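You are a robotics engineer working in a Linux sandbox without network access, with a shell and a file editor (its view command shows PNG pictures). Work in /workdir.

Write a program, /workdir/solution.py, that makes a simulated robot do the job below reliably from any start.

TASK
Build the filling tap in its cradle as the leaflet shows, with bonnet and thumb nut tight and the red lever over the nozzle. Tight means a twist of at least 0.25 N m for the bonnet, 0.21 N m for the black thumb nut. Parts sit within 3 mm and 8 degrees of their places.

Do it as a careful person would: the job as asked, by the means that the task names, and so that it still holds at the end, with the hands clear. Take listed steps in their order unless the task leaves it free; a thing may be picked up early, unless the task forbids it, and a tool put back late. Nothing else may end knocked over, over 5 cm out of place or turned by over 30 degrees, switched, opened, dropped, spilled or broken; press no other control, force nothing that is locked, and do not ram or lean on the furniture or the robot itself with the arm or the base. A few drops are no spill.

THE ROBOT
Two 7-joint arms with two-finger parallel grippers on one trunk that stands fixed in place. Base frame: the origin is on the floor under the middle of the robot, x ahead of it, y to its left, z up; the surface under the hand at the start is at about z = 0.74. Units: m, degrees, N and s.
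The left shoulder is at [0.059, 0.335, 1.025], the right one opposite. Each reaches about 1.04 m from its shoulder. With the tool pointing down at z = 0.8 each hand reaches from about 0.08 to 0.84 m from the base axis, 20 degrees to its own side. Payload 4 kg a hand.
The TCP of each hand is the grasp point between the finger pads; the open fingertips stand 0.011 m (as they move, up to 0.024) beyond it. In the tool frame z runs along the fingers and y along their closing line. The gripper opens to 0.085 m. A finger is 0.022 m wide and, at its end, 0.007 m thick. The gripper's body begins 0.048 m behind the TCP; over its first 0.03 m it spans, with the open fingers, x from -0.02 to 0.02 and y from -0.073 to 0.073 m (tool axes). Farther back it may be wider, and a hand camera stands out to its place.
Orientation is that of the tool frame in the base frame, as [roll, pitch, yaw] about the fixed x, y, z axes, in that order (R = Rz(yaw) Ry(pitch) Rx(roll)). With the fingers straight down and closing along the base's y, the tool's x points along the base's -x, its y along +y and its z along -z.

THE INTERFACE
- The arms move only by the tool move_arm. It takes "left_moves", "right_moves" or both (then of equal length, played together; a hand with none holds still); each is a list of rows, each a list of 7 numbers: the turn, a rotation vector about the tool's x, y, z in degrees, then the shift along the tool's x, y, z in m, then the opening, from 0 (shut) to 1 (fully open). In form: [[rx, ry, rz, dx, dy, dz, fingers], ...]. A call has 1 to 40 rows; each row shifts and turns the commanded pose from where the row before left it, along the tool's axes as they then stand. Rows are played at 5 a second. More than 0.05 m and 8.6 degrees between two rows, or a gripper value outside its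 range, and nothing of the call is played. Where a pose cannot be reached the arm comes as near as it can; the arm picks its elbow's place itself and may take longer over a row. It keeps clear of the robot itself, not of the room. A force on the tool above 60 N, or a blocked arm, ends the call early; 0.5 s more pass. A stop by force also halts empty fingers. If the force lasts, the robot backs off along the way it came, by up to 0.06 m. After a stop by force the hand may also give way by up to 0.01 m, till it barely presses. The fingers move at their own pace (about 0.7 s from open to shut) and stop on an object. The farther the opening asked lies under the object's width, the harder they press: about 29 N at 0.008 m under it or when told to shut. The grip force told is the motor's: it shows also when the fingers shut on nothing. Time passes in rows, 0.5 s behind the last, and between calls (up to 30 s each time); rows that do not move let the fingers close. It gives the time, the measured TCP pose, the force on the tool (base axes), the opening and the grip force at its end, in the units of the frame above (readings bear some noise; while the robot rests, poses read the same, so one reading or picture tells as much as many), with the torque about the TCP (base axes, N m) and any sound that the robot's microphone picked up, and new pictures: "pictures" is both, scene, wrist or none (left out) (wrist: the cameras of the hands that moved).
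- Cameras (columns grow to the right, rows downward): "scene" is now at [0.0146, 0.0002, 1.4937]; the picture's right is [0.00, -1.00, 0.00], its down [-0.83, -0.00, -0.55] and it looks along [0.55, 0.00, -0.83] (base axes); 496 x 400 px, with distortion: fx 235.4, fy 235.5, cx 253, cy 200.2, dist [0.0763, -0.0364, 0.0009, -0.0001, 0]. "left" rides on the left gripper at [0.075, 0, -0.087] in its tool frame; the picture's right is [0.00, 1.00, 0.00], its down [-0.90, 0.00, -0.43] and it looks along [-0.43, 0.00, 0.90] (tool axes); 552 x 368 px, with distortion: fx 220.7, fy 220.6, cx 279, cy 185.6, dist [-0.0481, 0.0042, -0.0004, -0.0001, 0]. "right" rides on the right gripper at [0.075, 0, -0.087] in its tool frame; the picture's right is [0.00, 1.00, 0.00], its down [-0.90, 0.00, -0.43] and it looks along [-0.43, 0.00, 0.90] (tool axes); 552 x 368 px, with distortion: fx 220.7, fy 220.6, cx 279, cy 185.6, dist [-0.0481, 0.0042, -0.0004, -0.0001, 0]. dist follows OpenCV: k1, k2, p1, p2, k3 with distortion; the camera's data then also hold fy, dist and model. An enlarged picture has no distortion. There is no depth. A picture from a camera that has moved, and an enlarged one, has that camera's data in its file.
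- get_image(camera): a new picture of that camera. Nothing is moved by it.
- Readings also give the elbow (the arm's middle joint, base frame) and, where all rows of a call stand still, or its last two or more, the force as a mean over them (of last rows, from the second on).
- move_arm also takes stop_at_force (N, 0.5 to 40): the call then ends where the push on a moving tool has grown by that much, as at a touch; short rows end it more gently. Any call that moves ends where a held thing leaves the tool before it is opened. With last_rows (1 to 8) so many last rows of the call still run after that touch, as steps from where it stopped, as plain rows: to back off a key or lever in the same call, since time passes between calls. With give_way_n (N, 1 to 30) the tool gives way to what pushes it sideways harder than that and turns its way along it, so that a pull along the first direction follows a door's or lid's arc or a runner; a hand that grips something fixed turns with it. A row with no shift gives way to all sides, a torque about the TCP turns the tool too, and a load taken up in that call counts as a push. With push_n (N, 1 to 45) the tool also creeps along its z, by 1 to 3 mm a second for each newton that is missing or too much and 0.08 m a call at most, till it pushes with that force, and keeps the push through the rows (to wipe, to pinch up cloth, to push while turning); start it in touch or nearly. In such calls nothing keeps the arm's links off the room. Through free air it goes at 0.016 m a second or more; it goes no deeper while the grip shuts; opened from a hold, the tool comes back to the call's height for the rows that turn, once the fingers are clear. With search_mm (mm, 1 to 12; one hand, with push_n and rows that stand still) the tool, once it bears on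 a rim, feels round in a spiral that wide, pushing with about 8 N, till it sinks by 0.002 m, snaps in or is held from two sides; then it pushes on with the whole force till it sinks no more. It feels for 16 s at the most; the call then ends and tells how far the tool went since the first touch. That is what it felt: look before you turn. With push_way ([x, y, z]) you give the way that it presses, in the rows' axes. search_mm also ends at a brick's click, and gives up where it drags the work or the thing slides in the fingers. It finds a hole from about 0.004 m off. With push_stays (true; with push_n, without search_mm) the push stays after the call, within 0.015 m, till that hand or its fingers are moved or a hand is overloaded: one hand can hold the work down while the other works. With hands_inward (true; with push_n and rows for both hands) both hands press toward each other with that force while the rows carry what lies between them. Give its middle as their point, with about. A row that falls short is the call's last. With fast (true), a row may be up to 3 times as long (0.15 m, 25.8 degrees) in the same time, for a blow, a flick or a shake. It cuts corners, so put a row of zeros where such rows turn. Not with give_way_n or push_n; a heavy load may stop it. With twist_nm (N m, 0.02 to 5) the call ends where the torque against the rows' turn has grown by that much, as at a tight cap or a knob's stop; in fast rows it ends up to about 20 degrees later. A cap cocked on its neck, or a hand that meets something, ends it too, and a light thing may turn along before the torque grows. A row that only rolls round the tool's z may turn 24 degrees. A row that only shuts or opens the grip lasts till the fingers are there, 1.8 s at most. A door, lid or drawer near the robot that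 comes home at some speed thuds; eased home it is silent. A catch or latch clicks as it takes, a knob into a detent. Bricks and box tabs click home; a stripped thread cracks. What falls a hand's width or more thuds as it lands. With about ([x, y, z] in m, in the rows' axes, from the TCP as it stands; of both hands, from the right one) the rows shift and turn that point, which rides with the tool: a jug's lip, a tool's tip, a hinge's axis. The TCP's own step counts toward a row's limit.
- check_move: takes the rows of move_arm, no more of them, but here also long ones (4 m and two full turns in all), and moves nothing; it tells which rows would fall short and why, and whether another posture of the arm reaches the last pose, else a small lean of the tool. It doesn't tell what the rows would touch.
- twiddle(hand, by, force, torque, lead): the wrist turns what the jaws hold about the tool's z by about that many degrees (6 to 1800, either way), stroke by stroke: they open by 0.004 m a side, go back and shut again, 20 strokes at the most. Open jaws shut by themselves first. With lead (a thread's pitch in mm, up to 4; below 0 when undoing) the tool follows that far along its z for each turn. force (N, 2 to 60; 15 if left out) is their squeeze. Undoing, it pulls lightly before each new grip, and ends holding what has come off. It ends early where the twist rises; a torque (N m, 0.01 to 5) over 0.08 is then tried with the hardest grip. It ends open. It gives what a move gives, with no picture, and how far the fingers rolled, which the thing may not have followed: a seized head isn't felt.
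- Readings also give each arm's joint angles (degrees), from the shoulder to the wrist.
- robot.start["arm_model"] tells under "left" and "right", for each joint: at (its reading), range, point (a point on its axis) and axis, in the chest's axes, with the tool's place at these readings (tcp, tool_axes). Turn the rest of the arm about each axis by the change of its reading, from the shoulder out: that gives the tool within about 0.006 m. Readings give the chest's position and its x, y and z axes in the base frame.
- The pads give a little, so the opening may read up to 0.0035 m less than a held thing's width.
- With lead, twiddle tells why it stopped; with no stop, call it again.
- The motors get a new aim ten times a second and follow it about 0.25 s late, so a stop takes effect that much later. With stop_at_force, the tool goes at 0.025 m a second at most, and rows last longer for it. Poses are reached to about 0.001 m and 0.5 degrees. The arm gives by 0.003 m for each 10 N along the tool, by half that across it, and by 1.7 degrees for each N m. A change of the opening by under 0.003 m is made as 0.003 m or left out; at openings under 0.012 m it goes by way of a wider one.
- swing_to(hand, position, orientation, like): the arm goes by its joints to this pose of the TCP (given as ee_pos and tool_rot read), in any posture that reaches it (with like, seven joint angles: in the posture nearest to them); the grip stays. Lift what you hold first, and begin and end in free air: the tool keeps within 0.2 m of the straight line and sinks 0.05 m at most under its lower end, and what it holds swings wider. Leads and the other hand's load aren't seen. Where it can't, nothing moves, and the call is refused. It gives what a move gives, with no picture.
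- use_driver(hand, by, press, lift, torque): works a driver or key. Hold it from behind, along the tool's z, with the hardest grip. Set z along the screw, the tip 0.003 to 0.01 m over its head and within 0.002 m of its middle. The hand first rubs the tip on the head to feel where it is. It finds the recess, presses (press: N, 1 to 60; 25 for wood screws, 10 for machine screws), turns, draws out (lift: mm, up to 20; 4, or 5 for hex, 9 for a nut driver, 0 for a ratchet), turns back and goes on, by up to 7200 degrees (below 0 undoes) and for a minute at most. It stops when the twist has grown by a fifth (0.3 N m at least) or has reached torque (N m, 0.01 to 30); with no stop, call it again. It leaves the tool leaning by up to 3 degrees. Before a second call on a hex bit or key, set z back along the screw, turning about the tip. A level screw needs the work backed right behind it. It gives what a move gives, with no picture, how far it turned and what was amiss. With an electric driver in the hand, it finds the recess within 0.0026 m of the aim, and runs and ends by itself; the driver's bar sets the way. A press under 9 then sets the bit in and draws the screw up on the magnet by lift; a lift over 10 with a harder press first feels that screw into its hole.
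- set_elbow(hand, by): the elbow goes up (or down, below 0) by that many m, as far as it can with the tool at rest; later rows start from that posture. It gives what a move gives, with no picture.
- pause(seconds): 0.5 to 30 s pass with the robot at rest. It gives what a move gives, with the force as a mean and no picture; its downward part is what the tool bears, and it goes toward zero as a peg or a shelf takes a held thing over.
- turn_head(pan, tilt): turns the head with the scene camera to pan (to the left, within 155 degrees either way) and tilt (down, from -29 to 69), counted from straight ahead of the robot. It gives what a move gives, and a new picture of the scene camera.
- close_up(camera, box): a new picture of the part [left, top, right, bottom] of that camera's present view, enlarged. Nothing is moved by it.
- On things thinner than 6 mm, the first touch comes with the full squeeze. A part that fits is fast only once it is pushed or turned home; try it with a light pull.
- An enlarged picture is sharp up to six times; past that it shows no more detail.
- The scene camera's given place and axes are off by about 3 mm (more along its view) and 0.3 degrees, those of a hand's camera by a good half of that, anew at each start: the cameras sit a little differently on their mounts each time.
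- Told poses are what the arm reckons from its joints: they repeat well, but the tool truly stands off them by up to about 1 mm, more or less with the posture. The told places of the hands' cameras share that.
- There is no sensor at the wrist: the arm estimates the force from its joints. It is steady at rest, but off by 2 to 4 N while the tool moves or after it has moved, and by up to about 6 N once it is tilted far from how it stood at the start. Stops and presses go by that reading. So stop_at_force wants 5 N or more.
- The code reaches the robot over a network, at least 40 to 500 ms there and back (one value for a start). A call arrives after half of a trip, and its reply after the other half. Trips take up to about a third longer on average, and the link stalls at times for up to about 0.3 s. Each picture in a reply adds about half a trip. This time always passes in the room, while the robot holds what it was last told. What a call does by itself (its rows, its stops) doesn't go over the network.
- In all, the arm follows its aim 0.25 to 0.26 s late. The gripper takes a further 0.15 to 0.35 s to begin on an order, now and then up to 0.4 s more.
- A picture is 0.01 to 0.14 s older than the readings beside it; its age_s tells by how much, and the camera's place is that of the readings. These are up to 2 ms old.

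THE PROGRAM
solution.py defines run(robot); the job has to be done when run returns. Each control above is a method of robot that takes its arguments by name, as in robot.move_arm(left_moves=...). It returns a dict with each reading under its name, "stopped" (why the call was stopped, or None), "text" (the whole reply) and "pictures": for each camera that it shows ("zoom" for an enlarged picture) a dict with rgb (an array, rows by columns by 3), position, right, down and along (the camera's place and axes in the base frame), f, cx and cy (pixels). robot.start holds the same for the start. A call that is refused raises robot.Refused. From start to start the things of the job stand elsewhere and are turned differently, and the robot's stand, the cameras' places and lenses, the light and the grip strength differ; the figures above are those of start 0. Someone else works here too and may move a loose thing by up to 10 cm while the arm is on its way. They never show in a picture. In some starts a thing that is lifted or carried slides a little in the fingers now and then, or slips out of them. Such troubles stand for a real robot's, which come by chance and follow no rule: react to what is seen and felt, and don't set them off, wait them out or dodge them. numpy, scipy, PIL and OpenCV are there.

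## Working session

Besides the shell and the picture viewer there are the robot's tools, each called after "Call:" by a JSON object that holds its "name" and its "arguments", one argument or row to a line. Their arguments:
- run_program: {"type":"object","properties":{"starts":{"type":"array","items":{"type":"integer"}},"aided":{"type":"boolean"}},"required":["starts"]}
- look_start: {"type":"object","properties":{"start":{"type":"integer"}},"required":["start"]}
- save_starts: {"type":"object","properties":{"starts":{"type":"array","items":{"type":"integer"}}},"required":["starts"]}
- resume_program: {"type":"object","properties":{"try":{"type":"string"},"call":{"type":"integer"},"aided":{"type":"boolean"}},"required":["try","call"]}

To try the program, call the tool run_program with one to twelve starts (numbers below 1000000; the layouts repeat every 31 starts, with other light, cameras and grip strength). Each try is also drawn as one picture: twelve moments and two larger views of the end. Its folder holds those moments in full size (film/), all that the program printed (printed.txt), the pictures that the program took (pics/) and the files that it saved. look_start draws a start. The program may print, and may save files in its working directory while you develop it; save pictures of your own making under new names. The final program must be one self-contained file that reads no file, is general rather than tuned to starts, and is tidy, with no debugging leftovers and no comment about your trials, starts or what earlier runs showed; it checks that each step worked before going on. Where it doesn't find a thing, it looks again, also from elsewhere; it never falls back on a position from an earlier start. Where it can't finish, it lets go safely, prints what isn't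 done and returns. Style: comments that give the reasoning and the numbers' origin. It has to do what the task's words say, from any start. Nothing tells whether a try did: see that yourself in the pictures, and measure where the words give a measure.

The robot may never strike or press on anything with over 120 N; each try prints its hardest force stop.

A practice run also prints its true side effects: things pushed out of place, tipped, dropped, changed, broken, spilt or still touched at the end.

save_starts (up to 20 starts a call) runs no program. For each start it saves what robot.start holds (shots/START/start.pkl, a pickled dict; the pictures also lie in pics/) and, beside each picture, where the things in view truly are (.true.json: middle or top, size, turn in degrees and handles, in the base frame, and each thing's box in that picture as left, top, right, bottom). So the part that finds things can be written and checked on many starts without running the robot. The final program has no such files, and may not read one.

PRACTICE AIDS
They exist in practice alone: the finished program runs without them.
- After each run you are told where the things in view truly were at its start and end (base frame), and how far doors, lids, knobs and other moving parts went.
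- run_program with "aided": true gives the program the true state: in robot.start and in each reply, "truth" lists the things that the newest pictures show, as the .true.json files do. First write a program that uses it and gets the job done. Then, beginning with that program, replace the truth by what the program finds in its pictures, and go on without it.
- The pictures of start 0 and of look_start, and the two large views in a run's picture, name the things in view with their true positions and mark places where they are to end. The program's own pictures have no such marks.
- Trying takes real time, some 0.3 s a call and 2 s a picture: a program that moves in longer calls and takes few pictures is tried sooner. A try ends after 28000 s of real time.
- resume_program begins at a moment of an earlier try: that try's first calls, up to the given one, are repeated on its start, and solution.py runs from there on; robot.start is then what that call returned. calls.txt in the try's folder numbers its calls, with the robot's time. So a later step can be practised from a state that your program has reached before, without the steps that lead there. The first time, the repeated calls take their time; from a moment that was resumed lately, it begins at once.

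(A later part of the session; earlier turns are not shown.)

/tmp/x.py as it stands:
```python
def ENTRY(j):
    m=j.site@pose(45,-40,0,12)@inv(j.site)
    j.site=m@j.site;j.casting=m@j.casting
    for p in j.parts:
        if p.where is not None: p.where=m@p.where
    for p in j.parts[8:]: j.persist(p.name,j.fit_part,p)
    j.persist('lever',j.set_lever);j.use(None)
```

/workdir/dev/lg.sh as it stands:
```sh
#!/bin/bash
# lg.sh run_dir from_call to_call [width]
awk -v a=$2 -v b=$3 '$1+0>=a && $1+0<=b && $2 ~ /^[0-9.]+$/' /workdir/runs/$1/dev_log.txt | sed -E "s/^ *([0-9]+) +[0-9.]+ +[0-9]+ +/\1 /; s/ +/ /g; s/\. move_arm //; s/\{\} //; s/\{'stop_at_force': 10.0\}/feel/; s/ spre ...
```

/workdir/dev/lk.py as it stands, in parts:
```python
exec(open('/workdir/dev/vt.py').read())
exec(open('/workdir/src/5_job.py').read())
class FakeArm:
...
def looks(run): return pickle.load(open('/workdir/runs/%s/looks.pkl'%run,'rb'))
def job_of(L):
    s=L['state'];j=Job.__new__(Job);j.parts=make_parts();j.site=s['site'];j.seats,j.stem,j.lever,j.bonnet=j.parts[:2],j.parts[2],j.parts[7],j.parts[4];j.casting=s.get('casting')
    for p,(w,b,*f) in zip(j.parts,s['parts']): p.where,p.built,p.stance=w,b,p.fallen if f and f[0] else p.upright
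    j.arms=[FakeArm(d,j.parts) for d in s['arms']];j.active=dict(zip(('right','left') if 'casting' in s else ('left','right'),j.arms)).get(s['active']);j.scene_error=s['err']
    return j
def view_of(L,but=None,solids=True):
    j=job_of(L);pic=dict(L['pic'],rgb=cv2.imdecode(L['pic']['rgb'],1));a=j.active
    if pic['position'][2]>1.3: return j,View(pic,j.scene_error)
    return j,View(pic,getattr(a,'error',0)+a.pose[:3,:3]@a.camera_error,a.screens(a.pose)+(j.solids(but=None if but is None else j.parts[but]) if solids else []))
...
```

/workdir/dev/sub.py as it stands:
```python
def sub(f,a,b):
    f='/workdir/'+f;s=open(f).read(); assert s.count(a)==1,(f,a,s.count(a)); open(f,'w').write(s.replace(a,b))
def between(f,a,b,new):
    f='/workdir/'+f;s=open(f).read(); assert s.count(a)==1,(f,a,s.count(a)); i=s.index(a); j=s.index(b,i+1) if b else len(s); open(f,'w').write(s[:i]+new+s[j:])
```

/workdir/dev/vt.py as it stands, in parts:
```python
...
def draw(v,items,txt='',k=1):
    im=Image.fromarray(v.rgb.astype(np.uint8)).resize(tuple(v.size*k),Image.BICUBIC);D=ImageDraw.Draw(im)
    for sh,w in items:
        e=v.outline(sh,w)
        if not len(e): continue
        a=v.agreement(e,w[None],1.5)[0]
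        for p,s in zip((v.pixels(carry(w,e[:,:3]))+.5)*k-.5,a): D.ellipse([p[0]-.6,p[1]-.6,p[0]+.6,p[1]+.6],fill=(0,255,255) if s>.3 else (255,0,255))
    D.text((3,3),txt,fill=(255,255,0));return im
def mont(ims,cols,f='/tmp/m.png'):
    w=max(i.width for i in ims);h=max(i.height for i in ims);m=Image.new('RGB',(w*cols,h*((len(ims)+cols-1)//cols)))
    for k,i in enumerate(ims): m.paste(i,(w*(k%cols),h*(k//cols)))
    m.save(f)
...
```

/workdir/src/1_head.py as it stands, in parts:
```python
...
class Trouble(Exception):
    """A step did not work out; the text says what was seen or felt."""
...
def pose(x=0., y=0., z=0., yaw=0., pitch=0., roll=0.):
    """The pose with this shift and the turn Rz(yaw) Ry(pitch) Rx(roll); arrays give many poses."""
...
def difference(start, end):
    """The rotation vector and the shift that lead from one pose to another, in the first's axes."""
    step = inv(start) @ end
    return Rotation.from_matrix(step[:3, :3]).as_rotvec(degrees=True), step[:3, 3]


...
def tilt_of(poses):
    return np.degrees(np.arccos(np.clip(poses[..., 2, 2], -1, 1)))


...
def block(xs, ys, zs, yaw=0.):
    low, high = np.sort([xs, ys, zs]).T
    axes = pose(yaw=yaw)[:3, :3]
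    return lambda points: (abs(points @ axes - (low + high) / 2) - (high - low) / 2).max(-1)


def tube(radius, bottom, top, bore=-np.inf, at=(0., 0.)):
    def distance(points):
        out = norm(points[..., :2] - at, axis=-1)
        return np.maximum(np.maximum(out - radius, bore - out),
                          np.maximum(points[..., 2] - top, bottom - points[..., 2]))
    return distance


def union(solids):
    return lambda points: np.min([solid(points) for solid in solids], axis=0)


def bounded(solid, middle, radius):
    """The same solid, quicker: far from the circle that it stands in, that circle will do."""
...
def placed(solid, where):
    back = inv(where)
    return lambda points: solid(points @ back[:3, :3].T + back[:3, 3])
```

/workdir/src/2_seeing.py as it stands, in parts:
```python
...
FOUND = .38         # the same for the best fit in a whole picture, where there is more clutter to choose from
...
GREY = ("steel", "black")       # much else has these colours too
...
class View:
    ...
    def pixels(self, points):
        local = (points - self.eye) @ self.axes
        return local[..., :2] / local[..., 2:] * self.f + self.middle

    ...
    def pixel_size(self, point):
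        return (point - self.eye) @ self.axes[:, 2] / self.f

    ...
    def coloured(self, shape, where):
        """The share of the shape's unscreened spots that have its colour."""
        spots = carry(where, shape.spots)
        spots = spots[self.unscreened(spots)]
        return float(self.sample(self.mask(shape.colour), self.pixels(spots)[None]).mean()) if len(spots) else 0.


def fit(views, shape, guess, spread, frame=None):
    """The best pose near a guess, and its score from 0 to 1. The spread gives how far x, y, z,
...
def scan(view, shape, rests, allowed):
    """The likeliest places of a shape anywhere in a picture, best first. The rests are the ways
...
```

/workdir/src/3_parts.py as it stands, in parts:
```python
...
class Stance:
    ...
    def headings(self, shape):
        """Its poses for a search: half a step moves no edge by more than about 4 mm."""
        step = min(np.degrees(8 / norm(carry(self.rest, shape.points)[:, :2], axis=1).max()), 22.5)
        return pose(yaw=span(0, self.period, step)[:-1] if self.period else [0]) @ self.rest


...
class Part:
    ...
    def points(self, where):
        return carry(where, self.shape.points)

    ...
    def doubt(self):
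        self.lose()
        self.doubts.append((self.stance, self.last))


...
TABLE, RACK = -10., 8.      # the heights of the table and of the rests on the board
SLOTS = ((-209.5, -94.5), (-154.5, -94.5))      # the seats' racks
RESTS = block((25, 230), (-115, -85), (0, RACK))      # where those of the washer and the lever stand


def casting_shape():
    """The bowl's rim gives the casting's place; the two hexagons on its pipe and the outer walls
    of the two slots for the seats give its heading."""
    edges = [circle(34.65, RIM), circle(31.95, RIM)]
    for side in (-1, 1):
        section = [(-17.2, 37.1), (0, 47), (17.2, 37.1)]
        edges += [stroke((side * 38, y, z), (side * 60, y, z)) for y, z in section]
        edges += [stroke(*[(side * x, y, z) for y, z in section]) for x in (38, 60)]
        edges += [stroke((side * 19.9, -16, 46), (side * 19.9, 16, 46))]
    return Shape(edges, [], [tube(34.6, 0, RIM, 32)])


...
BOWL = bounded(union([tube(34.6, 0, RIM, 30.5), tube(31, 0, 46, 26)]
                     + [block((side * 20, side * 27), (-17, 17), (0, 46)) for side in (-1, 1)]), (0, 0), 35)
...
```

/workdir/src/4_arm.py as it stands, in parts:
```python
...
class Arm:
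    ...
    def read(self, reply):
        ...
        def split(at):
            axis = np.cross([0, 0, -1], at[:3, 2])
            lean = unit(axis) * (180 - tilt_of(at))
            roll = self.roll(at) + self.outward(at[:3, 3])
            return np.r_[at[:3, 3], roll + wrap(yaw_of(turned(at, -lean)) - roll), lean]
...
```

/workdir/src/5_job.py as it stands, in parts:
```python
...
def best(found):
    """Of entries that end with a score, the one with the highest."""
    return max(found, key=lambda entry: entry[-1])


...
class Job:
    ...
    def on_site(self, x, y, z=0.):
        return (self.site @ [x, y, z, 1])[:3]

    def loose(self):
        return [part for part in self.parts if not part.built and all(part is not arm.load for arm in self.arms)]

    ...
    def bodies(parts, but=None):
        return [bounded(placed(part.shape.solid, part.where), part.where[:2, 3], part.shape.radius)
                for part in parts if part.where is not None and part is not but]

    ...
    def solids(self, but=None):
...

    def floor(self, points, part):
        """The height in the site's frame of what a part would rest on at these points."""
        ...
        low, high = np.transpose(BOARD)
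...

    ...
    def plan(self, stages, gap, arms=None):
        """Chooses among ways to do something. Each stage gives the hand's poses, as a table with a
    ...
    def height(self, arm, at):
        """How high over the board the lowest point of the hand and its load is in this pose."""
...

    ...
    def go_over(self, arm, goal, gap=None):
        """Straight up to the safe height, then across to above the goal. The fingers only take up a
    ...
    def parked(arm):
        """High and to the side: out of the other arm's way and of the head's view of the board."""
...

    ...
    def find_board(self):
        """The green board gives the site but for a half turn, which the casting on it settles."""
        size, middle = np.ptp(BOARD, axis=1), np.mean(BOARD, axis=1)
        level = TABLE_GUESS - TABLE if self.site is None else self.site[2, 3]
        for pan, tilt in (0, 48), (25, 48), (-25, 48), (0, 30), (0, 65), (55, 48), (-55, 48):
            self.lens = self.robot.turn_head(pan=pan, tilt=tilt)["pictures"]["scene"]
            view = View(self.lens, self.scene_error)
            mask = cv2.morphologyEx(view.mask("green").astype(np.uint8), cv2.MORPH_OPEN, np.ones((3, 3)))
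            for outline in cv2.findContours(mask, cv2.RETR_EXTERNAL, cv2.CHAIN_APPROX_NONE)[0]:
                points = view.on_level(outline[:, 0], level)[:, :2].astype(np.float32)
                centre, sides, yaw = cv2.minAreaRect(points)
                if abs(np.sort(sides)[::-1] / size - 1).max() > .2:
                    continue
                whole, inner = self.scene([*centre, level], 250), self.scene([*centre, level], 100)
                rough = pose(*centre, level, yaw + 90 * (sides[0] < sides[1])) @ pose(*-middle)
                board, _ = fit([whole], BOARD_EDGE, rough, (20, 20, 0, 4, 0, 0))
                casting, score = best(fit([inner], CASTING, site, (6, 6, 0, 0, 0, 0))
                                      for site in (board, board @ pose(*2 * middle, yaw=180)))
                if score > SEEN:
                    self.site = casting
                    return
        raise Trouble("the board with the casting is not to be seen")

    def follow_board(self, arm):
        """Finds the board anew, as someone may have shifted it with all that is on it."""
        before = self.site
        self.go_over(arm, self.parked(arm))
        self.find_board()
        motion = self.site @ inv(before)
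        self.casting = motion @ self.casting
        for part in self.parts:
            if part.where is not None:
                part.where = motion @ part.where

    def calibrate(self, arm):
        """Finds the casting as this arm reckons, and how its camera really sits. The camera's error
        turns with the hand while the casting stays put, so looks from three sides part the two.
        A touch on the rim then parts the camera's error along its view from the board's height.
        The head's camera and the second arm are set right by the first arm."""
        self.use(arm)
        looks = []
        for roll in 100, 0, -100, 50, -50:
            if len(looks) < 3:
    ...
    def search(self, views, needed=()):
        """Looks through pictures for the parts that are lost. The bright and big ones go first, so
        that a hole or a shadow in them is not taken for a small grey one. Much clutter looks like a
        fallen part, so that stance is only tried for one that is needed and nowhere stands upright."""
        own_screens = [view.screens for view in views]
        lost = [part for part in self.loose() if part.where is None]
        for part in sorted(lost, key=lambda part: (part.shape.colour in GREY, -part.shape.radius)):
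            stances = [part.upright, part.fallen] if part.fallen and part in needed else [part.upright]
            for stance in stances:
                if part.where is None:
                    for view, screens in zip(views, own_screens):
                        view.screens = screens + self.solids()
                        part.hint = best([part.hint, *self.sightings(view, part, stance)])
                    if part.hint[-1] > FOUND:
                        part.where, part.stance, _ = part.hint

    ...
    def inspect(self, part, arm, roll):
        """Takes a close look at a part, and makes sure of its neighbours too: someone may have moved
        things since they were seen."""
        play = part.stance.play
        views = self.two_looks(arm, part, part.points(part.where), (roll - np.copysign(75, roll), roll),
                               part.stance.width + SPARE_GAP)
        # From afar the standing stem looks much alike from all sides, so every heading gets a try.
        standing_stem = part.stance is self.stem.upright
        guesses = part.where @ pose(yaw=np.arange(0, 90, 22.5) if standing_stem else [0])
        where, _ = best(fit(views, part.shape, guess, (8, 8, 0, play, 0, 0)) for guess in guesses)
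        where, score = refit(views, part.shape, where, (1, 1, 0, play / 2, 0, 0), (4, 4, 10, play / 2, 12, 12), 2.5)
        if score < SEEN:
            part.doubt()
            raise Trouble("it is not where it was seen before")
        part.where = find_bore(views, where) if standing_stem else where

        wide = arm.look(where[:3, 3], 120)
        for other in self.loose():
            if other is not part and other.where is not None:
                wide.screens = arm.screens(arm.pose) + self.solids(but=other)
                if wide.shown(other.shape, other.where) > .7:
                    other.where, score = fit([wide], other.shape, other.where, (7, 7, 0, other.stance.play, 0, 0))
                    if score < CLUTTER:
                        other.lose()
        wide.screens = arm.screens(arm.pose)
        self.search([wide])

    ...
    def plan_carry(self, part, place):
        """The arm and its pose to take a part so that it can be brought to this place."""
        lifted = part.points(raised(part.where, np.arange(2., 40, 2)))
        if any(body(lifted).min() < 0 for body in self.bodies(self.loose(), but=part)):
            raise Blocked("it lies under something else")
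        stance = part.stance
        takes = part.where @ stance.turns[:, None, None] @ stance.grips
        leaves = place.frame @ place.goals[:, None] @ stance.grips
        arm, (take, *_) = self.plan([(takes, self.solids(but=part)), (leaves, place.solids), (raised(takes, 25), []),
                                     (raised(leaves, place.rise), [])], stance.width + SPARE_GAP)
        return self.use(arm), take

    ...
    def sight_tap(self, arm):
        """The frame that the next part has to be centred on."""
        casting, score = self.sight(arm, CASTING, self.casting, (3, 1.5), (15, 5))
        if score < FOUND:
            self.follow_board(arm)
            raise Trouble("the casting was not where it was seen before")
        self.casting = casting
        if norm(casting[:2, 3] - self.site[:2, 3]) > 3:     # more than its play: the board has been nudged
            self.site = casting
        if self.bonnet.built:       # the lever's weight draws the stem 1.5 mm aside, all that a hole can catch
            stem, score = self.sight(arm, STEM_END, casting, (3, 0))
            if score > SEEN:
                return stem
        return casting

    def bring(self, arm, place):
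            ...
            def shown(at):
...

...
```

View /tmp/m.png

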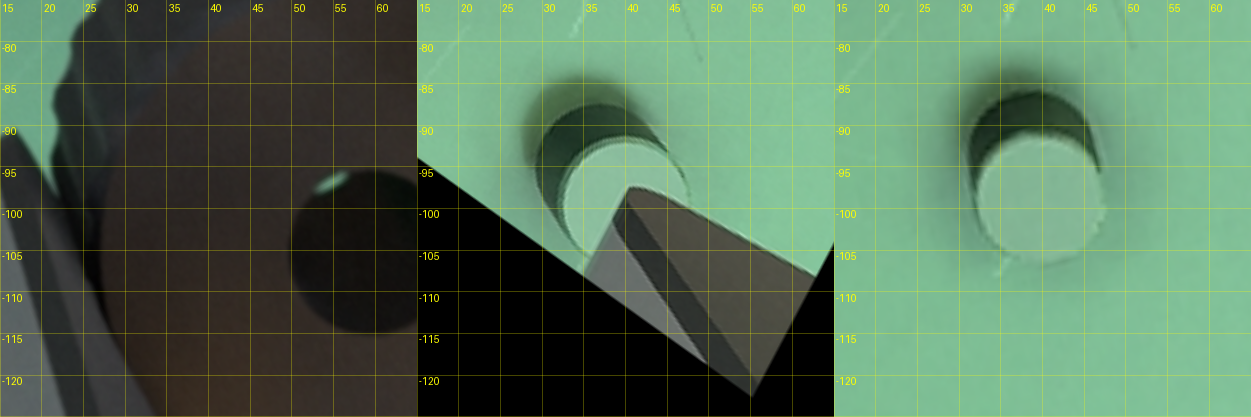

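```bash
cd /workdir; cat > /tmp/e3.py <<'E'
exec(open('/workdir/dev/sub.py').read())
between('src/3_parts.py','RESTS = block(','\n\n\ndef casting_shape','''RESTS = union([tube(7.7, 0, RACK, at=(40.5, -100))]      # the washer's post and the lever's rails
              + [block((x - 3, x + 3), (-114, -86), (0, RACK)) for x in (110, 210)])''')
sub('src/5_job.py','''        stance = part.stance
        takes = part.where''','''        stance, around = part.stance, self.solids(but=part)
        if self.floor(part.where[None, :3, 3], part) < RACK:
            around.append(placed(RESTS, self.site))
        takes = part.where''')
sub('src/5_job.py','''self.plan([(takes, self.solids(but=part)), (leaves''','''self.plan([(takes, around), (leaves''')
sub('src/5_job.py','''        for pan, tilt in (0, 48), (25, 48), (-25, 48), (0, 30), (0, 65), (55, 48), (-55, 48):''','''        for pan, tilt in (0, 48), (25, 48), (-25, 48), (0, 30), (0, 65), (55, 48), (-55, 48), (0, 45):''')
sub('src/5_job.py','''                    self.site = casting
                    return
''','''                    return casting
''')
between('src/5_job.py','    def follow_board','    def calibrate','''    def follow_board(self, arm):
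        """Looks whether someone has shifted the board with all that is on it, and follows it if so."""
        self.go_over(arm, self.parked(arm))
        site = self.find_board()
        turn, shift = difference(self.site, site)
        if norm(shift) > 5 or norm(turn) > 2:       # more than the head's camera errs
            motion = site @ inv(self.site)
            self.site, self.casting = site, motion @ self.casting
            for part in self.parts:
                if part.where is not None:
                    part.where = motion @ part.where

''')
sub('src/5_job.py','''        self.find_board()
        for arm''','''        self.site = self.find_board()
        for arm''')
sub('src/5_job.py','''            part.doubt()
            raise Trouble("it is not where it was seen before")''','''            part.doubt()
            self.follow_board(arm)
            raise Trouble("it is not where it was seen before")''')
E
python3 /tmp/e3.py; sed -i 's/for n in .find_board calibrate/for n in '"'"'follow_board find_board calibrate/' dev/spy.py; ./mk.sh dev/spy.py /tmp/st.py /tmp/x.py
```

```text
1697 solution.py
```

Call:
{"name": "resume_program", "arguments": {
  "try": "031_start35",
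  "call": 273
}}

```text
start 35: the program ran to its end; ended at 922 s after 219 calls; force stops 0; side effects: none; picture: runs/033_start35/film.png
truly, at the start (base frame, m): seat ring middle [0.517, 0.275, 0.766], turned -90.0 degrees; seat ring middle [0.517, 0.22, 0.766], turned -90.0 degrees; ball stem middle [0.568, 0.202, 0.8], turned 84.0 degrees; bonnet gasket middle [0.686, 0.255, 0.76], turned -90.0 degrees; stem packing middle [0.47, 0.128, 0.755], turned 178.0 degrees; gland collar middle [0.544, 0.049, 0.753], turned 77.0 degrees; lever washer middle [0.511, 0.025, 0.759], turned -90.0 degrees; red lever middle [0.511, -0.093, 0.762], turned -90.0 degrees; bonnet middle [0.719, -0.15, 0.762], turned -12.0 degrees; black thumb nut middle [0.596, -0.155, 0.756], turned -90.0 degrees; valve casting middle [0.611, 0.049, 0.796], turned -90.0 degrees; green work board middle [0.601, 0.05, 0.761], turned -90.0 degrees
truly, at the end (base frame, m): ball stem middle [0.611, 0.065, 0.806], turned 91.0 degrees; gland collar middle [0.611, 0.065, 0.83], turned -148.0 degrees; lever washer middle [0.614, 0.035, 0.839], turned -101.0 degrees; red lever middle [0.612, 0.01, 0.831], turned -89.0 degrees; bonnet middle [0.611, 0.065, 0.812], turned 82.0 degrees; black thumb nut middle [0.596, -0.155, 0.756], turned -90.0 degrees; valve casting middle [0.611, 0.049, 0.796], turned -91.0 degrees; green work board middle [0.601, 0.05, 0.761], turned -90.0 degrees; tap leaflet middle [0.881, 0.069, 0.873], turned -89.0 degrees
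The washer: it is not where it was seen before.
The washer: it slipped out of the fingers.
The washer: it is not in the tap.
The washer: it is not where it was seen before.
The washer: it is not where it was seen before.
The washer: it is not where it was seen before.
The washer: it is not where it was seen before.
The washer: it is not to be seen.
Traceback (most recent call last):
  File "solution.py", line 1682, in run
    restore(j,st);ENTRY(j)
                  ~~~~~^^^
  File "solution.py", line 1696, in ENTRY
    for p in j.parts[8:]: j.persist(p.name,j.fit_part,p)
                          ~~~~~~~~~^^^^^^^^^^^^^^^^^^^^^
  File "solution.py", line 1531, in persist
    raise Trouble(f"the {name} is not as it should be")
<run_path>.Trouble: the washer is not as it should be

calls 492 sim 922.4 real 371 built 8
```

```bash
cd /workdir; dev/lg.sh 033_start35 273 325 170 | grep -v "> fetch\|> inspect\|TROUBLE fit_part\|TROUBLE fetch it" | head -90
```

```text
273 > fit_part [washer]
273 < plan [left, [[40.32 -99.19 32.25 30. 0. 180.], [-0.05 0.21 120.95 44.41 0. 180.]], 0.04]
274 l 5 tcp [45.1 -113.57 146.13] h 105.5 lean 0.3 gap 30.0 F [2.1 -2.8 0.9] Mz -0.03 
276 l 11 tcp [27.99 -106.79 146.83] h 30.6 lean 0.2 gap 30.0 F [-1.9 -1.7 0.6] Mz -0.01 
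277 fit#1 washer 0.04 [44.89 -106.35 8. 0. 0. 0.]
277 fit#2 washer 0.03 [43.97 -107.18 8. 0. 0. 0.]
277 fit#3 washer 0.06 [47.83 -110.49 -1.99 0.11 -0.63 11.4]
277 > follow_board [left]
278 l 14 tcp [-438.13 -149.85 280.43] h 93.7 lean 0.2 gap 30.0 F [1.3 -2.8 0.7] Mz 0.01 
278 > find_board []
279 . turn_head r 0 tcp [385.95 -314.41 279.43] h 63.8 lean 0.3 gap 49.6 F [-0.2 -0.7 0.6] Mz 0.20 
281 fit#4 BOARD 0.71 [-10.49 23.42 0. 168. 0. 0.]
281 fit#5 CASTING 0.02 [-14.84 22.96 0. 168. 0. 0.]
281 fit#6 CASTING 0.42 [-35.48 48.78 0. -12. 0. 0.]
281 < find_board [-35.48 48.78 0. -12. 0. 0.]
281 TROUBLE inspect it is not where it was seen before
281 > fit_part [washer]
282 l 2 tcp [-351.69 -277.35 280.23] h 105.6 lean 0.1 gap 30.0 F [1.3 -2.8 0.7] Mz 0.03 
283 r 12 tcp [114.78 -140.06 190.13] h 124.9 lean 0.2 gap 85.3 F [0.5 0.1 -1.1] Mz -0.06 
284 found 0s washer [40 -100 8 0];
284 < plan [right, [[39.7 -99.64 32.25 135. 0. 180.], [-0.05 0.21 120.95 119.41 0. 180.]], 0.03]
285 r 10 tcp [33.43 -112.78 146.73] h 60.5 lean 0.1 gap 30.0 F [-0.7 0.3 -0.2] Mz -0.09 
287 r 11 tcp [52.2 -109.95 147.23] h 135.5 lean 0.1 gap 30.0 F [0.7 0. -0.6] Mz -0.08 
288 fit#7 washer 0.71 [39.73 -100.08 8. 0. 0. 0.]
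288 fit#8 washer 0.71 [39.74 -100.08 8. 0. 0. 0.]
288 fit#9 washer 0.72 [39.8 -100.11 8.24 0.03 -1.39 -1.28]
289 fit#10 black thumb nut 0.72 [219.57 -14.92 0. 0. 0. 0.]
289 < plan [right, [[39.74 -100.08 32.25 135. 0. 180.], [-0.05 0.21 120.95 119.41 0. 180.]], 0.03]
290 r 2 tcp [41.47 -99.88 146.63] h 135.4 lean 0.1 gap 30.0 F [0.3 -0.9 -1.1] Mz -0.06 
291 r 24 feel tcp [40.97 -99.49 31.83] h 135.5 lean 0.1 gap 30.0 F [-0.8 -0.1 0.6] Mz -0.01 
292 r 2 tcp [40.97 -99.49 31.83] h 135.5 lean 0.1 gap 21.1 F [-0.6 -0.2 0.8] Mz -0.02 
292 > insert [right]
292 > bring [right]
292 < plan [right, [[-0.15 0.38 133.83 119.41 0. 180.], [-0.15 0.38 120.53 119.41 0. 180.]], 0.00]
293 r 9 tcp [40.77 -99.69 147.53] h 135.4 lean 0.1 gap 21.1 F [0.7 -0.6 -0.6] Mz 0.00 
294 r 4 tcp [12.09 -22.04 146.83] h 120.1 lean 0.2 gap 21.1 F [0.1 -0.6 -0.2] Mz 0.03 
294 > check_hold [right]
295 fit#11 washer 0.56 [12.67 -22.04 122.87 -15.47 0.07 0.21]
295 fit#12 washer 0.58 [13. -22.58 122.02 -13.72 -1.01 -0.47]
295 held [-0.58 0.67 23.96 135. 0. 180.]
296 fit#13 CASTING 0.75 [-0.19 -0.15 0. -0.52 0. 0.]
296 fit#14 CASTING 0.75 [-0.18 -0.15 0. -0.53 0. 0.]
297 fit#15 other 0.52 [1.12 -0.17 0. -0.52 0. 0.]
297 < plan [right, [[0.25 0.01 133.96 119.48 0. -180.], [0.25 0.01 120.66 119.48 0. -180.]], 0.00]
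298 r 2 tcp [0.44 0.37 146.33] h 120.1 lean 0.2 gap 0.0 F [-0.3 -1.2 0.3] Mz -0.12 STOP row 2 the held thing left the tool; 
298 TROUBLE bring it slipped out of the fingers
298 TROUBLE insert it slipped out of the fingers
299 r 2 tcp [0.54 0.57 146.73] h 120.1 lean 0.1 gap 8.0 F [0. 0. 0.6] Mz -0.07 
299 > fit_part [washer]
299 > settle [washer]
299 > look_at_tap [washer]
300 r 2 tcp [7.6 -13.55 147.63] h 120.1 lean 0.1 gap 60.3 F [-0.1 0.6 0.4] Mz -0.04 
302 r 14 tcp [11.44 9.29 146.63] h -139.9 lean 0.1 gap 60.3 F [0. -0.2 -1.1] Mz -0.10 
303 fit#16 washer 0.26 [0.66 -0.48 91.83 -0.59 -1.83 2.]
303 fit#17 washer 0.23 [0.78 -2.1 95.09 -2.87 -10.78 12.34]
303 TROUBLE look_at_tap it is not in the tap
303 TROUBLE settle it is not in the tap
303 > fit_part [washer]
304 r 20 tcp [487.12 -267.22 279.63] h 75.7 lean 0.2 gap 60.3 F [0.3 -0.4 -0.6] Mz 0.04 
305 l 13 tcp [-4.65 -13.81 191.13] h 64.9 lean 0.1 gap 85.3 F [-1.7 0.2 1.9] Mz 0.07 
306 found 0s washer None;
307 l 13 tcp [-351.98 -277.47 280.13] h 105.7 lean 0.3 gap 85.3 F [-1.3 -1.9 0.5] Mz 0.00 
310 found 1s washer [27 81 0 0];
310 < plan [left, [[26.66 80.92 24.25 75. 0. 180.], [-0.19 -0.15 120.95 59.48 0. 180.]], 0.05]
311 l 15 tcp [11.37 81.48 146.53] h 0.6 lean 0.3 gap 29.3 F [-0.8 -0.8 -1.7] Mz 0.00 
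313 l 11 tcp [22.44 66.21 147.43] h 75.5 lean 0.2 gap 29.3 F [1.6 -1.7 0.] Mz 0.07 
314 fit#18 washer 0.14 [18.68 73.22 0. 0. 0. 0.]
314 fit#19 washer 0.14 [17.68 72.95 0. 0. 0. 0.]
314 fit#20 washer 0.23 [16.89 75.52 3.3 -0.87 11.08 -4.54]
314 > follow_board [left]
315 l 15 tcp [-352.88 -276.98 279.23] h 105.5 lean 0.1 gap 29.3 F [-1.4 -2. 1.4] Mz -0.04 
315 > find_board []
316 . turn_head r 0 tcp [487.22 -267.12 279.63] h 75.9 lean 0.1 gap 60.3 F [-1.1 0.5 -0.3] Mz 0.02 
318 fit#21 BOARD 0.71 [29.75 -19.61 0. 180. 0. 0.]
318 fit#22 CASTING 0.02 [25.6 -21.67 0. 180. 0. 0.]
318 fit#23 CASTING 0.43 [-0.02 -0. 0. -0. 0. 0.]
318 < find_board [-0.02 -0. 0. -0. 0. 0.]
318 TROUBLE inspect it is not where it was seen before
318 > fit_part [washer]
319 l 14 tcp [19.51 68.47 190.23] h 66.3 lean 0.1 gap 84.8 F [-0.8 -1.3 1.2] Mz 0.06 
320 found 0s washer None;
321 l 14 tcp [-353.08 -276.69 280.93] h 105.6 lean 0.4 gap 85.3 F [2.3 -1.8 0.1] Mz 0.01 
324 found 1s washer None;
```

View /workdir/runs/033_start35/film.png

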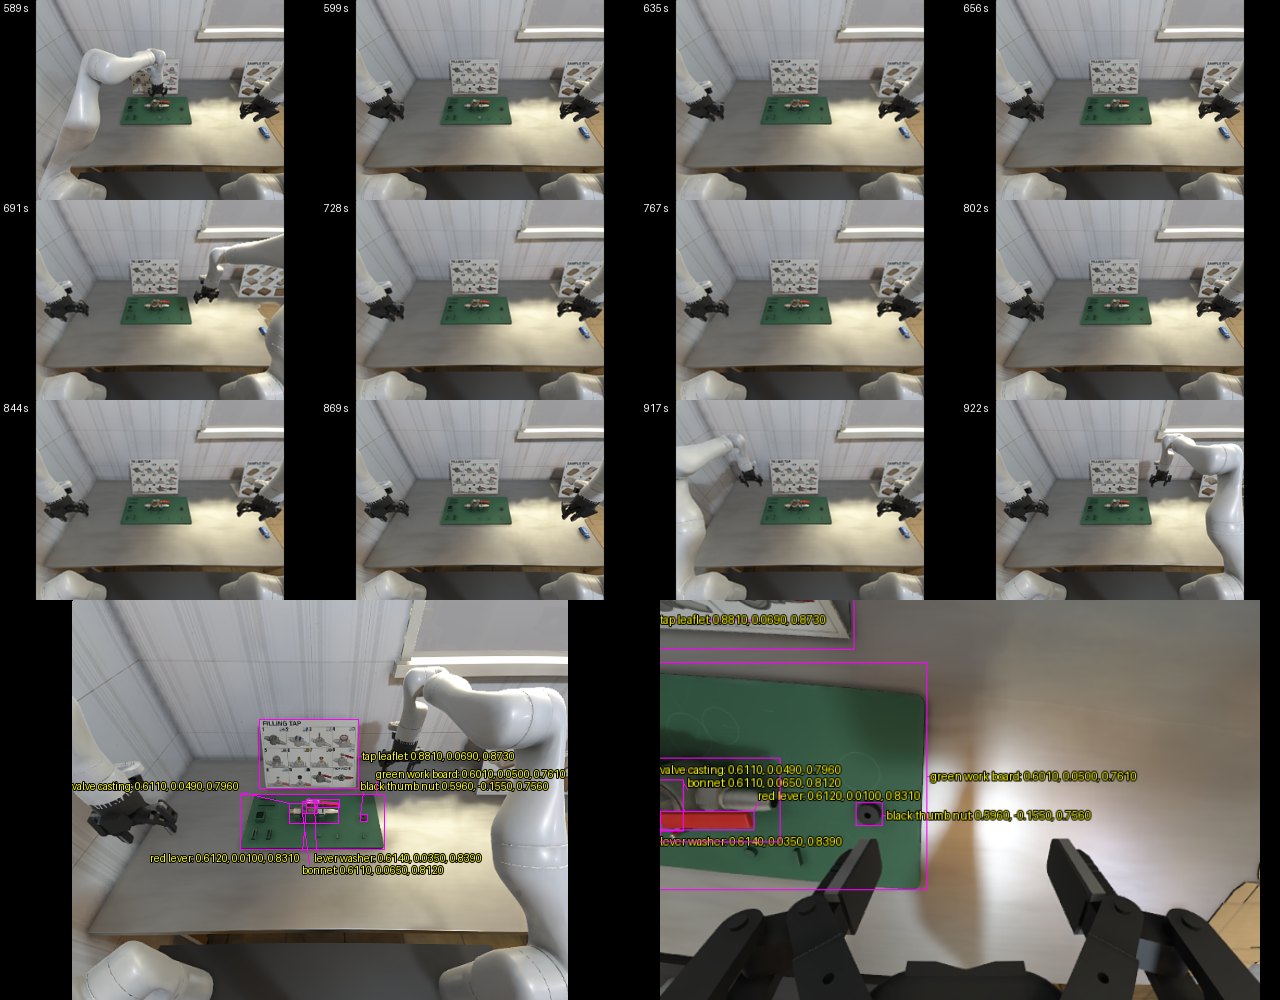

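```bash
cd /workdir; cat > /tmp/slips.py <<'E'
import glob,re
for f in sorted(glob.glob('/workdir/runs/*/dev_log.txt')):
    L=open(f).read().split('\n');part=None;moves=[];n=0
    for l in L:
        m=re.search(r'> fit_part \[(.*)\]',l)
        if m: part=m.group(1)
        if '> insert' in l or '> bring' in l and not moves: moves=[];n+=1;t0=float(l.split()[1])
        m=re.search(r"move_arm . +(\d+) .*? tcp \[\s*(\S+)\s+(\S+)\s+([-\d.]+)",l)
        if m: moves.append((m.groups(),l))
        if 'left the tool' in l and 'move_arm' in l and n:
            print(f.split('/')[3],l.split()[0],part,'move',len(moves),'t %.1f'%(float(l.split()[1])-t0),moves[-1][0],re.search(r'STOP row \d+',l).group(0), re.search(r'gap [\d.]+',l).group(0))
E
python3 /tmp/slips.py
```

```text
Traceback (most recent call last):
  File "/tmp/slips.py", line 11, in <module>
    print(f.split('/')[3],l.split()[0],part,'move',len(moves),'t %.1f'%(float(l.split()[1])-t0),moves[-1][0],re.search(r'STOP row \d+',l).group(0), re.search(r'gap [\d.]+',l).group(0))
                                                                                                             ^^^^^^^^^^^^^^^^^^^^^^^^^^^^^^^^^^
AttributeError: 'NoneType' object has no attribute 'group'
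```

```bash
cd /workdir; sed -i "s/re.search(r'STOP row \\\\d+',l).group(0)/re.findall(r'row \\\\d+',l)/" /tmp/slips.py; python3 /tmp/slips.py; grep -c "slipped" runs/03[01]*/printed.txt runs/029*/printed.txt
```

```text
024_start31 30 None move 1 t 1.3 ('14', '-154.72', '-94.02', '104.38') ['row 4'] gap 0.0
027_start31 45 None move 1 t 1.2 ('16', '-210.39', '-95.74', '103.98') ['row 4'] gap 0.0
027_start34 32 None move 1 t 1.7 ('15', '-155.62', '-94.14', '117.88') ['row 6'] gap 0.0
029_start31 62 blue seat ring move 1 t 1.5 ('10', '-154.89', '-95.22', '98.63') ['row 4'] gap 0.0
029_start31 213 yellow packing move 1 t 2.0 ('10', '-87.57', '-149.16', '122.43') ['row 8'] gap 0.0
029_start31 249 brown collar move 1 t 2.2 ('10', '-134.78', '-37.23', '127.23') ['row 8'] gap 0.0
029_start49 64 blue seat ring move 1 t 1.5 ('10', '-154.64', '-94.76', '103.83') ['row 5'] gap 0.0
030_start32 367 red gasket move 191 t 505.8 ('22', '-75.45', '-128.96', '114.83') ['row 8'] gap 0.0
030_start32 503 red gasket move 295 t 777.0 ('22', '-76.05', '-128.77', '102.53') ['row 10'] gap 0.0
030_start46 40 blue seat ring move 1 t 1.5 ('10', '-209.92', '-90.86', '102.27') ['row 5'] gap 0.0
030_start46 137 red gasket move 14 t 31.6 ('6', '-0.13', '-0.86', '86.17') ['row 2'] gap 40.5
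030_start46 147 red gasket move 22 t 49.7 ('6', '-0.03', '-0.16', '91.67') ['row 3'] gap 40.5
031_start32 312 washer move 1 t 1.5 ('9', '40.76', '-100.2', '82.73') ['row 4'] gap 0.0
031_start32 325 washer move 1 t 2.4 ('9', '41.16', '-99.8', '147.43') ['row 9'] gap 0.0
031_start34 39 blue seat ring move 1 t 1.8 ('10', '-156.3', '-93.84', '122.93') ['row 6'] gap 0.0
031_start38 39 blue seat ring move 1 t 1.7 ('10', '-155.27', '-93.13', '110.45') ['row 5'] gap 0.0
031_start38 73 blue seat ring move 1 t 1.4 ('10', '-210.71', '-90.53', '105.15') ['row 5'] gap 0.0
031_start38 266 yellow packing move 2 t 4.8 ('8', '-61.88', '-5.79', '153.25') ['row 6'] gap 0.0
031_start38 523 yellow packing move 41 t 98.3 ('6', '164.28', '63.81', '148.45') ['row 6'] gap 0.0
033_start35 298 washer move 3 t 6.2 ('2', '0.44', '0.37', '146.33') ['row 2'] gap 0.0
runs/030_start32/printed.txt:2
runs/030_start37/printed.txt:0
runs/030_start38/printed.txt:0
runs/030_start39/printed.txt:0
runs/030_start46/printed.txt:1
runs/031_start32/printed.txt:2
runs/031_start33/printed.txt:0
runs/031_start34/printed.txt:1
runs/031_start35/printed.txt:0
runs/031_start36/printed.txt:0
runs/031_start38/printed.txt:3
runs/031_start41/printed.txt:0
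runs/031_start46/printed.txt:0
runs/029_start31/printed.txt:3
runs/029_start49/printed.txt:1
```

```bash
cd /workdir; cp -r src /tmp/src_033; cat > /tmp/e4.py <<'E'
exec(open('/workdir/dev/sub.py').read())
between('src/5_job.py','    def sightings(self','    def look_round','''    def on_floor(self, view, part, stance):
        """The likeliest poses of a part that lies free on the table, the board or its rest."""
        middles = [tube(7, -np.inf, np.inf, at=other.where[:2, 3]) for other in self.parts if other.where is not None]
        taken = union(self.bodies(self.parts) + middles + [placed(solid, self.site) for solid in (BOWL, leaflet)])

        def allowed(points, rest):
            floor = rest[2, 3] - stance.rest[2, 3] - self.site[2, 3]
            result = abs(self.floor(points, part) - floor) < 1
            result[result] = taken(points[result] + [0, 0, 2]) > 5
            return result

        rests = np.vstack([self.site @ pose(z=floor) @ stance.headings(part.shape) for floor in (TABLE, 0, RACK)])
        return scan(view, part.shape, rests, allowed)

    def on_tap(self, view, part, stance):
        """The same for a part that has dropped onto the tap, beside the stem, at any height."""
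        tap = union([placed(solid, self.site) for solid in (PIPE, BOWL)]
                    + self.bodies([other for other in self.parts if other.built]))

        def allowed(points, _):
            feet = points - [0, 0, stance.rest[2, 3]]
            return ((tap(feet) < .7 * min(part.shape.radius, 30)) & (tap(feet + [0, 0, 6]) > 0)
                    & (norm(points[:, :2] - self.site[:2, 3], axis=1) > 9))

        rests = np.vstack([self.site @ pose(z=z) @ stance.headings(part.shape) for z in range(32, 100, 8)])
        return scan(view, part.shape, rests, allowed)

    def sightings(self, view, part, stance, perched):
        """The places where a picture seems to show a part in this stance, with their scores. On the tap
        its height and lean are free, which lets clutter score 0.1 more."""
        guesses = self.on_tap(view, part, stance) if perched else self.on_floor(view, part, stance)
        spread = (4, 4, 5, stance.play, 12, 12) if perched else (3, 3, 0, stance.play, 0, 0)
        tried = []
        for guess in guesses:
            if len(tried) < 8 and sum(norm(guess[:3, 3] - other) < 8 for other in tried) < 3:
                tried.append(guess[:3, 3])
                where, score = fit([view], part.shape, guess, spread)
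                if view.shown(part.shape, where) > .5 and view.coloured(part.shape, where) > .4:
                    doubts = sum(was is stance and norm(at - where[:3, 3]) < 15 for was, at in part.doubts)
                    score -= .15 * doubts + .1 * perched
                    yield where, stance, score
                    if score > .6:      # nothing else scores as high
                        return

    def search(self, views, needed=()):
        """Looks through pictures for the parts that are lost. The bright and big ones go first, so that
        a hole or a shadow in them is not taken for a small grey one. Much clutter looks like a part that has
        fallen over or onto the tap, so that is only tried for one that is needed and nowhere stands upright."""
        own_screens = [view.screens for view in views]
        lost = [part for part in self.loose() if part.where is None]
        for part in sorted(lost, key=lambda part: (part.shape.colour in GREY, -part.shape.radius)):
            ways = [(part.upright, False)]
            if part in needed and part.fallen:
                ways.append((part.fallen, False))
            if part in needed and part.last is not None:
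                ways.append((part.upright, True))
            for stance, perched in ways:
                if part.where is None:
                    for view, screens in zip(views, own_screens):
                        view.screens = screens if perched else screens + self.solids()
                        part.hint = best([part.hint, *self.sightings(view, part, stance, perched)])
                    if part.hint[-1] > FOUND:
                        part.where, part.stance, _ = part.hint

''')
between('src/3_parts.py','FIXTURES = [','    bounded(tube(3, 0, 92.7','''PIPE = bounded(union([block((side * 33, end), (-14, 14), (0, 41)) for side, end in ((-1, -83), (1, 116))]
                     + [block((side * 33, side * 60), (-17, 17), (0, 37)) for side in (-1, 1)]      # its hexagons
                     + [block((side * 37, side * 59), (-28, 28), (0, 32)) for side in (-1, 1)]),    # the cradle
               (16, 0), 101)
FIXTURES = [
    PIPE,
''')
E
python3 /tmp/e4.py; cat > /tmp/t11.py <<'E'
exec(open('/workdir/dev/lk.py').read())
np.set_printoptions(precision=0,suppress=True)
def six(j,w): w=inv(j.site)@w;return np.r_[w[:3,3],tilt_of(w)]
LL=looks('033_start35');ims=[]
for i,L in enumerate(LL):
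    if L['call']<305 or L['tag']=='inspect' or L['tag']=='find_board' or i>45: continue
    j,v=view_of(L,solids=False);p=j.parts[8];p.where=None;p.built=False
    t=time.time();r=sorted(j.sightings(v,p,p.upright,True),key=lambda e:-e[-1])
    print(i,L['call'],L['tag'],'%.1fs'%(time.time()-t),*['%.2f %s'%(s,six(j,w)) for w,_,s in r[:3]],flush=True)
    if r and len(ims)<6: ims.append(draw(v,[(p.shape,r[0][0])],'%d %.2f'%(i,r[0][2])))
mont(ims,3)
E
python3 /tmp/t11.py
```

```text
14 306 survey 1.5s 0.48 [30.  1. 83. 12.] 0.47 [30.  0. 77. 11.] 0.46 [30. -1. 69. 11.]
15 308 survey 1.0s 0.21 [-69. -21.  51.  13.] 0.20 [  2. -19.  92.  12.] 0.20 [-72.  -9.  35.  12.]
16 309 survey 1.1s 0.43 [29. 28. 60.  8.] 0.43 [29. 25. 64.  8.] 0.43 [29. 19. 70.  8.]
17 310 survey 0.9s 0.43 [29. 30. 59.  8.] 0.43 [29. 28. 60.  8.] 0.41 [29. 19. 70.  7.]
23 320 survey 1.1s 0.33 [29. -6. 75.  9.] 0.32 [30. -0. 83.  7.] 0.30 [ 28. -10.  69.  12.]
24 322 survey 1.0s 0.21 [-6. 27. 37. 17.] 0.21 [  2. -20.  92.  12.] 0.21 [-69. -21.  50.  13.]
25 323 survey 1.1s 0.42 [29. 23. 66.  8.] 0.42 [29. 19. 70.  8.] 0.42 [29. 28. 60.  8.]
26 324 survey 0.9s 0.43 [29. 27. 62.  7.] 0.43 [29. 28. 60.  7.] 0.43 [29. 19. 71.  7.]
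27 325 survey 0.2s
28 326 survey 0.2s
29 327 survey 0.2s
30 328 survey 0.2s
31 330 survey 1.1s 0.36 [ 31. -10.  69.  12.] 0.35 [29.  8. 94.  5.] 0.35 [29.  7. 93.  5.]
32 332 survey 0.4s 0.23 [-46.   7.  35.  13.] 0.20 [-55.  11.  53.  12.]
33 335 survey 0.6s 0.24 [62. 15. 67. 12.] 0.23 [54. 10. 53. 17.] 0.19 [50.  8. 45. 17.]
34 338 survey 1.0s 0.23 [-12.  23.  27.  17.] 0.23 [-75.   0.  35.  14.] 0.23 [-75.  -0.  35.  14.]
35 340 survey 0.1s
36 343 survey 0.1s
37 346 survey 0.1s
38 349 survey 0.1s
39 352 survey 0.1s
40 355 survey 0.1s
```

View /tmp/m.png

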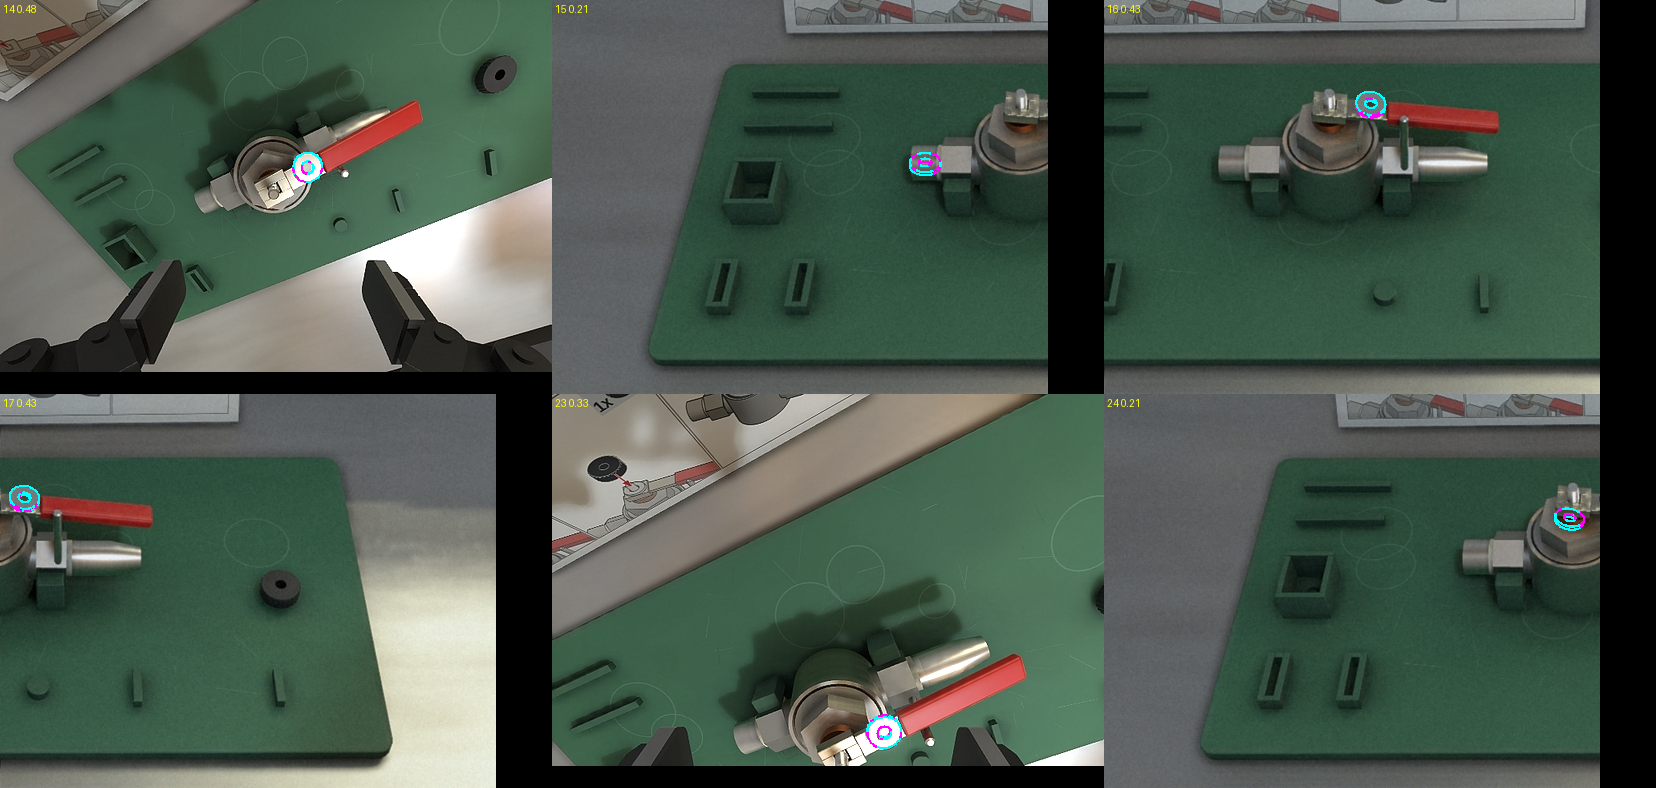

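```bash
cd /workdir; cat > /tmp/e5.py <<'E'
exec(open('/workdir/dev/sub.py').read())
sub('src/5_job.py','view.screens = screens if perched else screens + self.solids()','view.screens = screens + self.solids()')
E
python3 /tmp/e5.py; sed -i 's/view_of(L,solids=False)/view_of(L)/' /tmp/t11.py; python3 /tmp/t11.py | head -14
cat > /tmp/t12.py <<'E'
exec(open('/workdir/dev/lk.py').read())
np.set_printoptions(precision=0,suppress=True)
def six(j,w): w=inv(j.site)@w;return np.r_[w[:3,3],tilt_of(w)]
# clutter: wide looks that show the tap, for the part that is next
for run in '031_start32','031_start34','031_start46','031_start41':
  LL=looks(run)
  for i,L in enumerate(LL):
    if L['tag'] not in('inspect','survey'): continue
    j=job_of(L)
    if j.casting is None: continue
    j,v=view_of(L)
    px=v.pixels(j.on_site(0,0,60)[None])[0]
    if v.pixel_size(j.on_site(0,0,60))<.35 or not((px>30)&(px<v.size-30)).all(): continue
    p=[p for p in j.parts if not p.built][0];p.where=None
    t=time.time();r=sorted(j.sightings(v,p,p.upright,True),key=lambda e:-e[-1])
    print(run,i,p.name,'%.1fs'%(time.time()-t),*['%.2f %s'%(s,six(j,w)) for w,_,s in r[:1]],flush=True)
E
python3 /tmp/t12.py
```

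```text
14 306 survey 1.4s 0.43 [30.  3. 91. 16.]
15 308 survey 1.0s 0.21 [-69. -21.  51.  13.] 0.20 [  2. -19.  92.  12.] 0.20 [-72.  -9.  35.  12.]
16 309 survey 1.0s 0.43 [29. 28. 60.  8.] 0.43 [29. 25. 64.  8.] 0.43 [29. 19. 70.  8.]
17 310 survey 0.9s 0.43 [29. 30. 59.  8.] 0.43 [29. 28. 60.  8.] 0.41 [29. 19. 70.  7.]
23 320 survey 0.8s
24 322 survey 1.0s 0.21 [-6. 27. 37. 17.] 0.21 [  2. -20.  92.  12.] 0.21 [-69. -21.  50.  13.]
25 323 survey 1.0s 0.42 [29. 23. 66.  8.] 0.42 [29. 19. 70.  8.] 0.42 [29. 28. 60.  8.]
26 324 survey 0.9s 0.43 [29. 27. 62.  7.] 0.43 [29. 28. 60.  7.] 0.43 [29. 19. 71.  7.]
27 325 survey 0.2s
28 326 survey 0.2s
29 327 survey 0.2s
30 328 survey 0.2s
31 330 survey 1.2s 0.35 [29.  8. 94.  5.] 0.24 [-70.  11.  45.  17.] 0.24 [-70.  11.  45.  15.]
32 332 survey 0.5s 0.20 [-55.  11.  53.  12.] 0.19 [-52.  11.  45.  13.]
031_start32 9 blue seat ring 0.7s
031_start32 10 blue seat ring 0.8s
031_start32 16 blue seat ring 0.7s
031_start32 90 washer 1.6s 0.27 [50. -9. 52.  9.]
031_start32 91 washer 1.6s 0.27 [50. -8. 53.  6.]
031_start32 94 washer 1.4s 0.23 [ 51. -13.  72.  10.]
031_start32 95 washer 1.5s 0.30 [-70.  -1.  43.  14.]
031_start32 98 washer 1.4s 0.24 [50. -9. 51.  7.]
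031_start34 9 blue seat ring 0.7s
031_start34 10 blue seat ring 0.9s
031_start34 99 washer 1.5s 0.27 [45. -8. 43. 13.]
031_start34 107 black thumb nut 1.0s 0.27 [-1. 32. 92. 12.]
031_start46 9 blue seat ring 0.8s
031_start46 10 blue seat ring 1.0s
031_start46 26 blue seat ring 2.8s 0.56 [-17.   2.  51.  10.]
031_start46 27 blue seat ring 2.0s 0.35 [-19. -16.  71.  11.]
031_start46 28 blue seat ring 2.2s 0.30 [-18.  -4.  58.  11.]
031_start46 34 blue seat ring 2.6s 0.55 [-17.  12.  59.  10.]
031_start46 37 blue seat ring 2.8s 0.42 [15. -1. 51. 14.]
031_start46 75 yellow packing 0.2s
031_start46 83 brown collar 0.2s
031_start41 10 blue seat ring 1.0s
031_start41 53 yellow packing 0.2sTraceback (most recent call last):
  File "/tmp/t11.py", line 9, in <module>
    print(i,L['call'],L['tag'],'%.1fs'%(time.time()-t),*['%.2f %s'%(s,six(j,w)) for w,_,s in r[:3]],flush=True)
    ~~~~~^^^^^^^^^^^^^^^^^^^^^^^^^^^^^^^^^^^^^^^^^^^^^^^^^^^^^^^^^^^^^^^^^^^^^^^^^^^^^^^^^^^^^^^^^^^^^^^^^^^^^^
BrokenPipeError: [Errno 32] Broken pipe
Exception ignored on flushing sys.stdout:
BrokenPipeError: [Errno 32] Broken pipe
```

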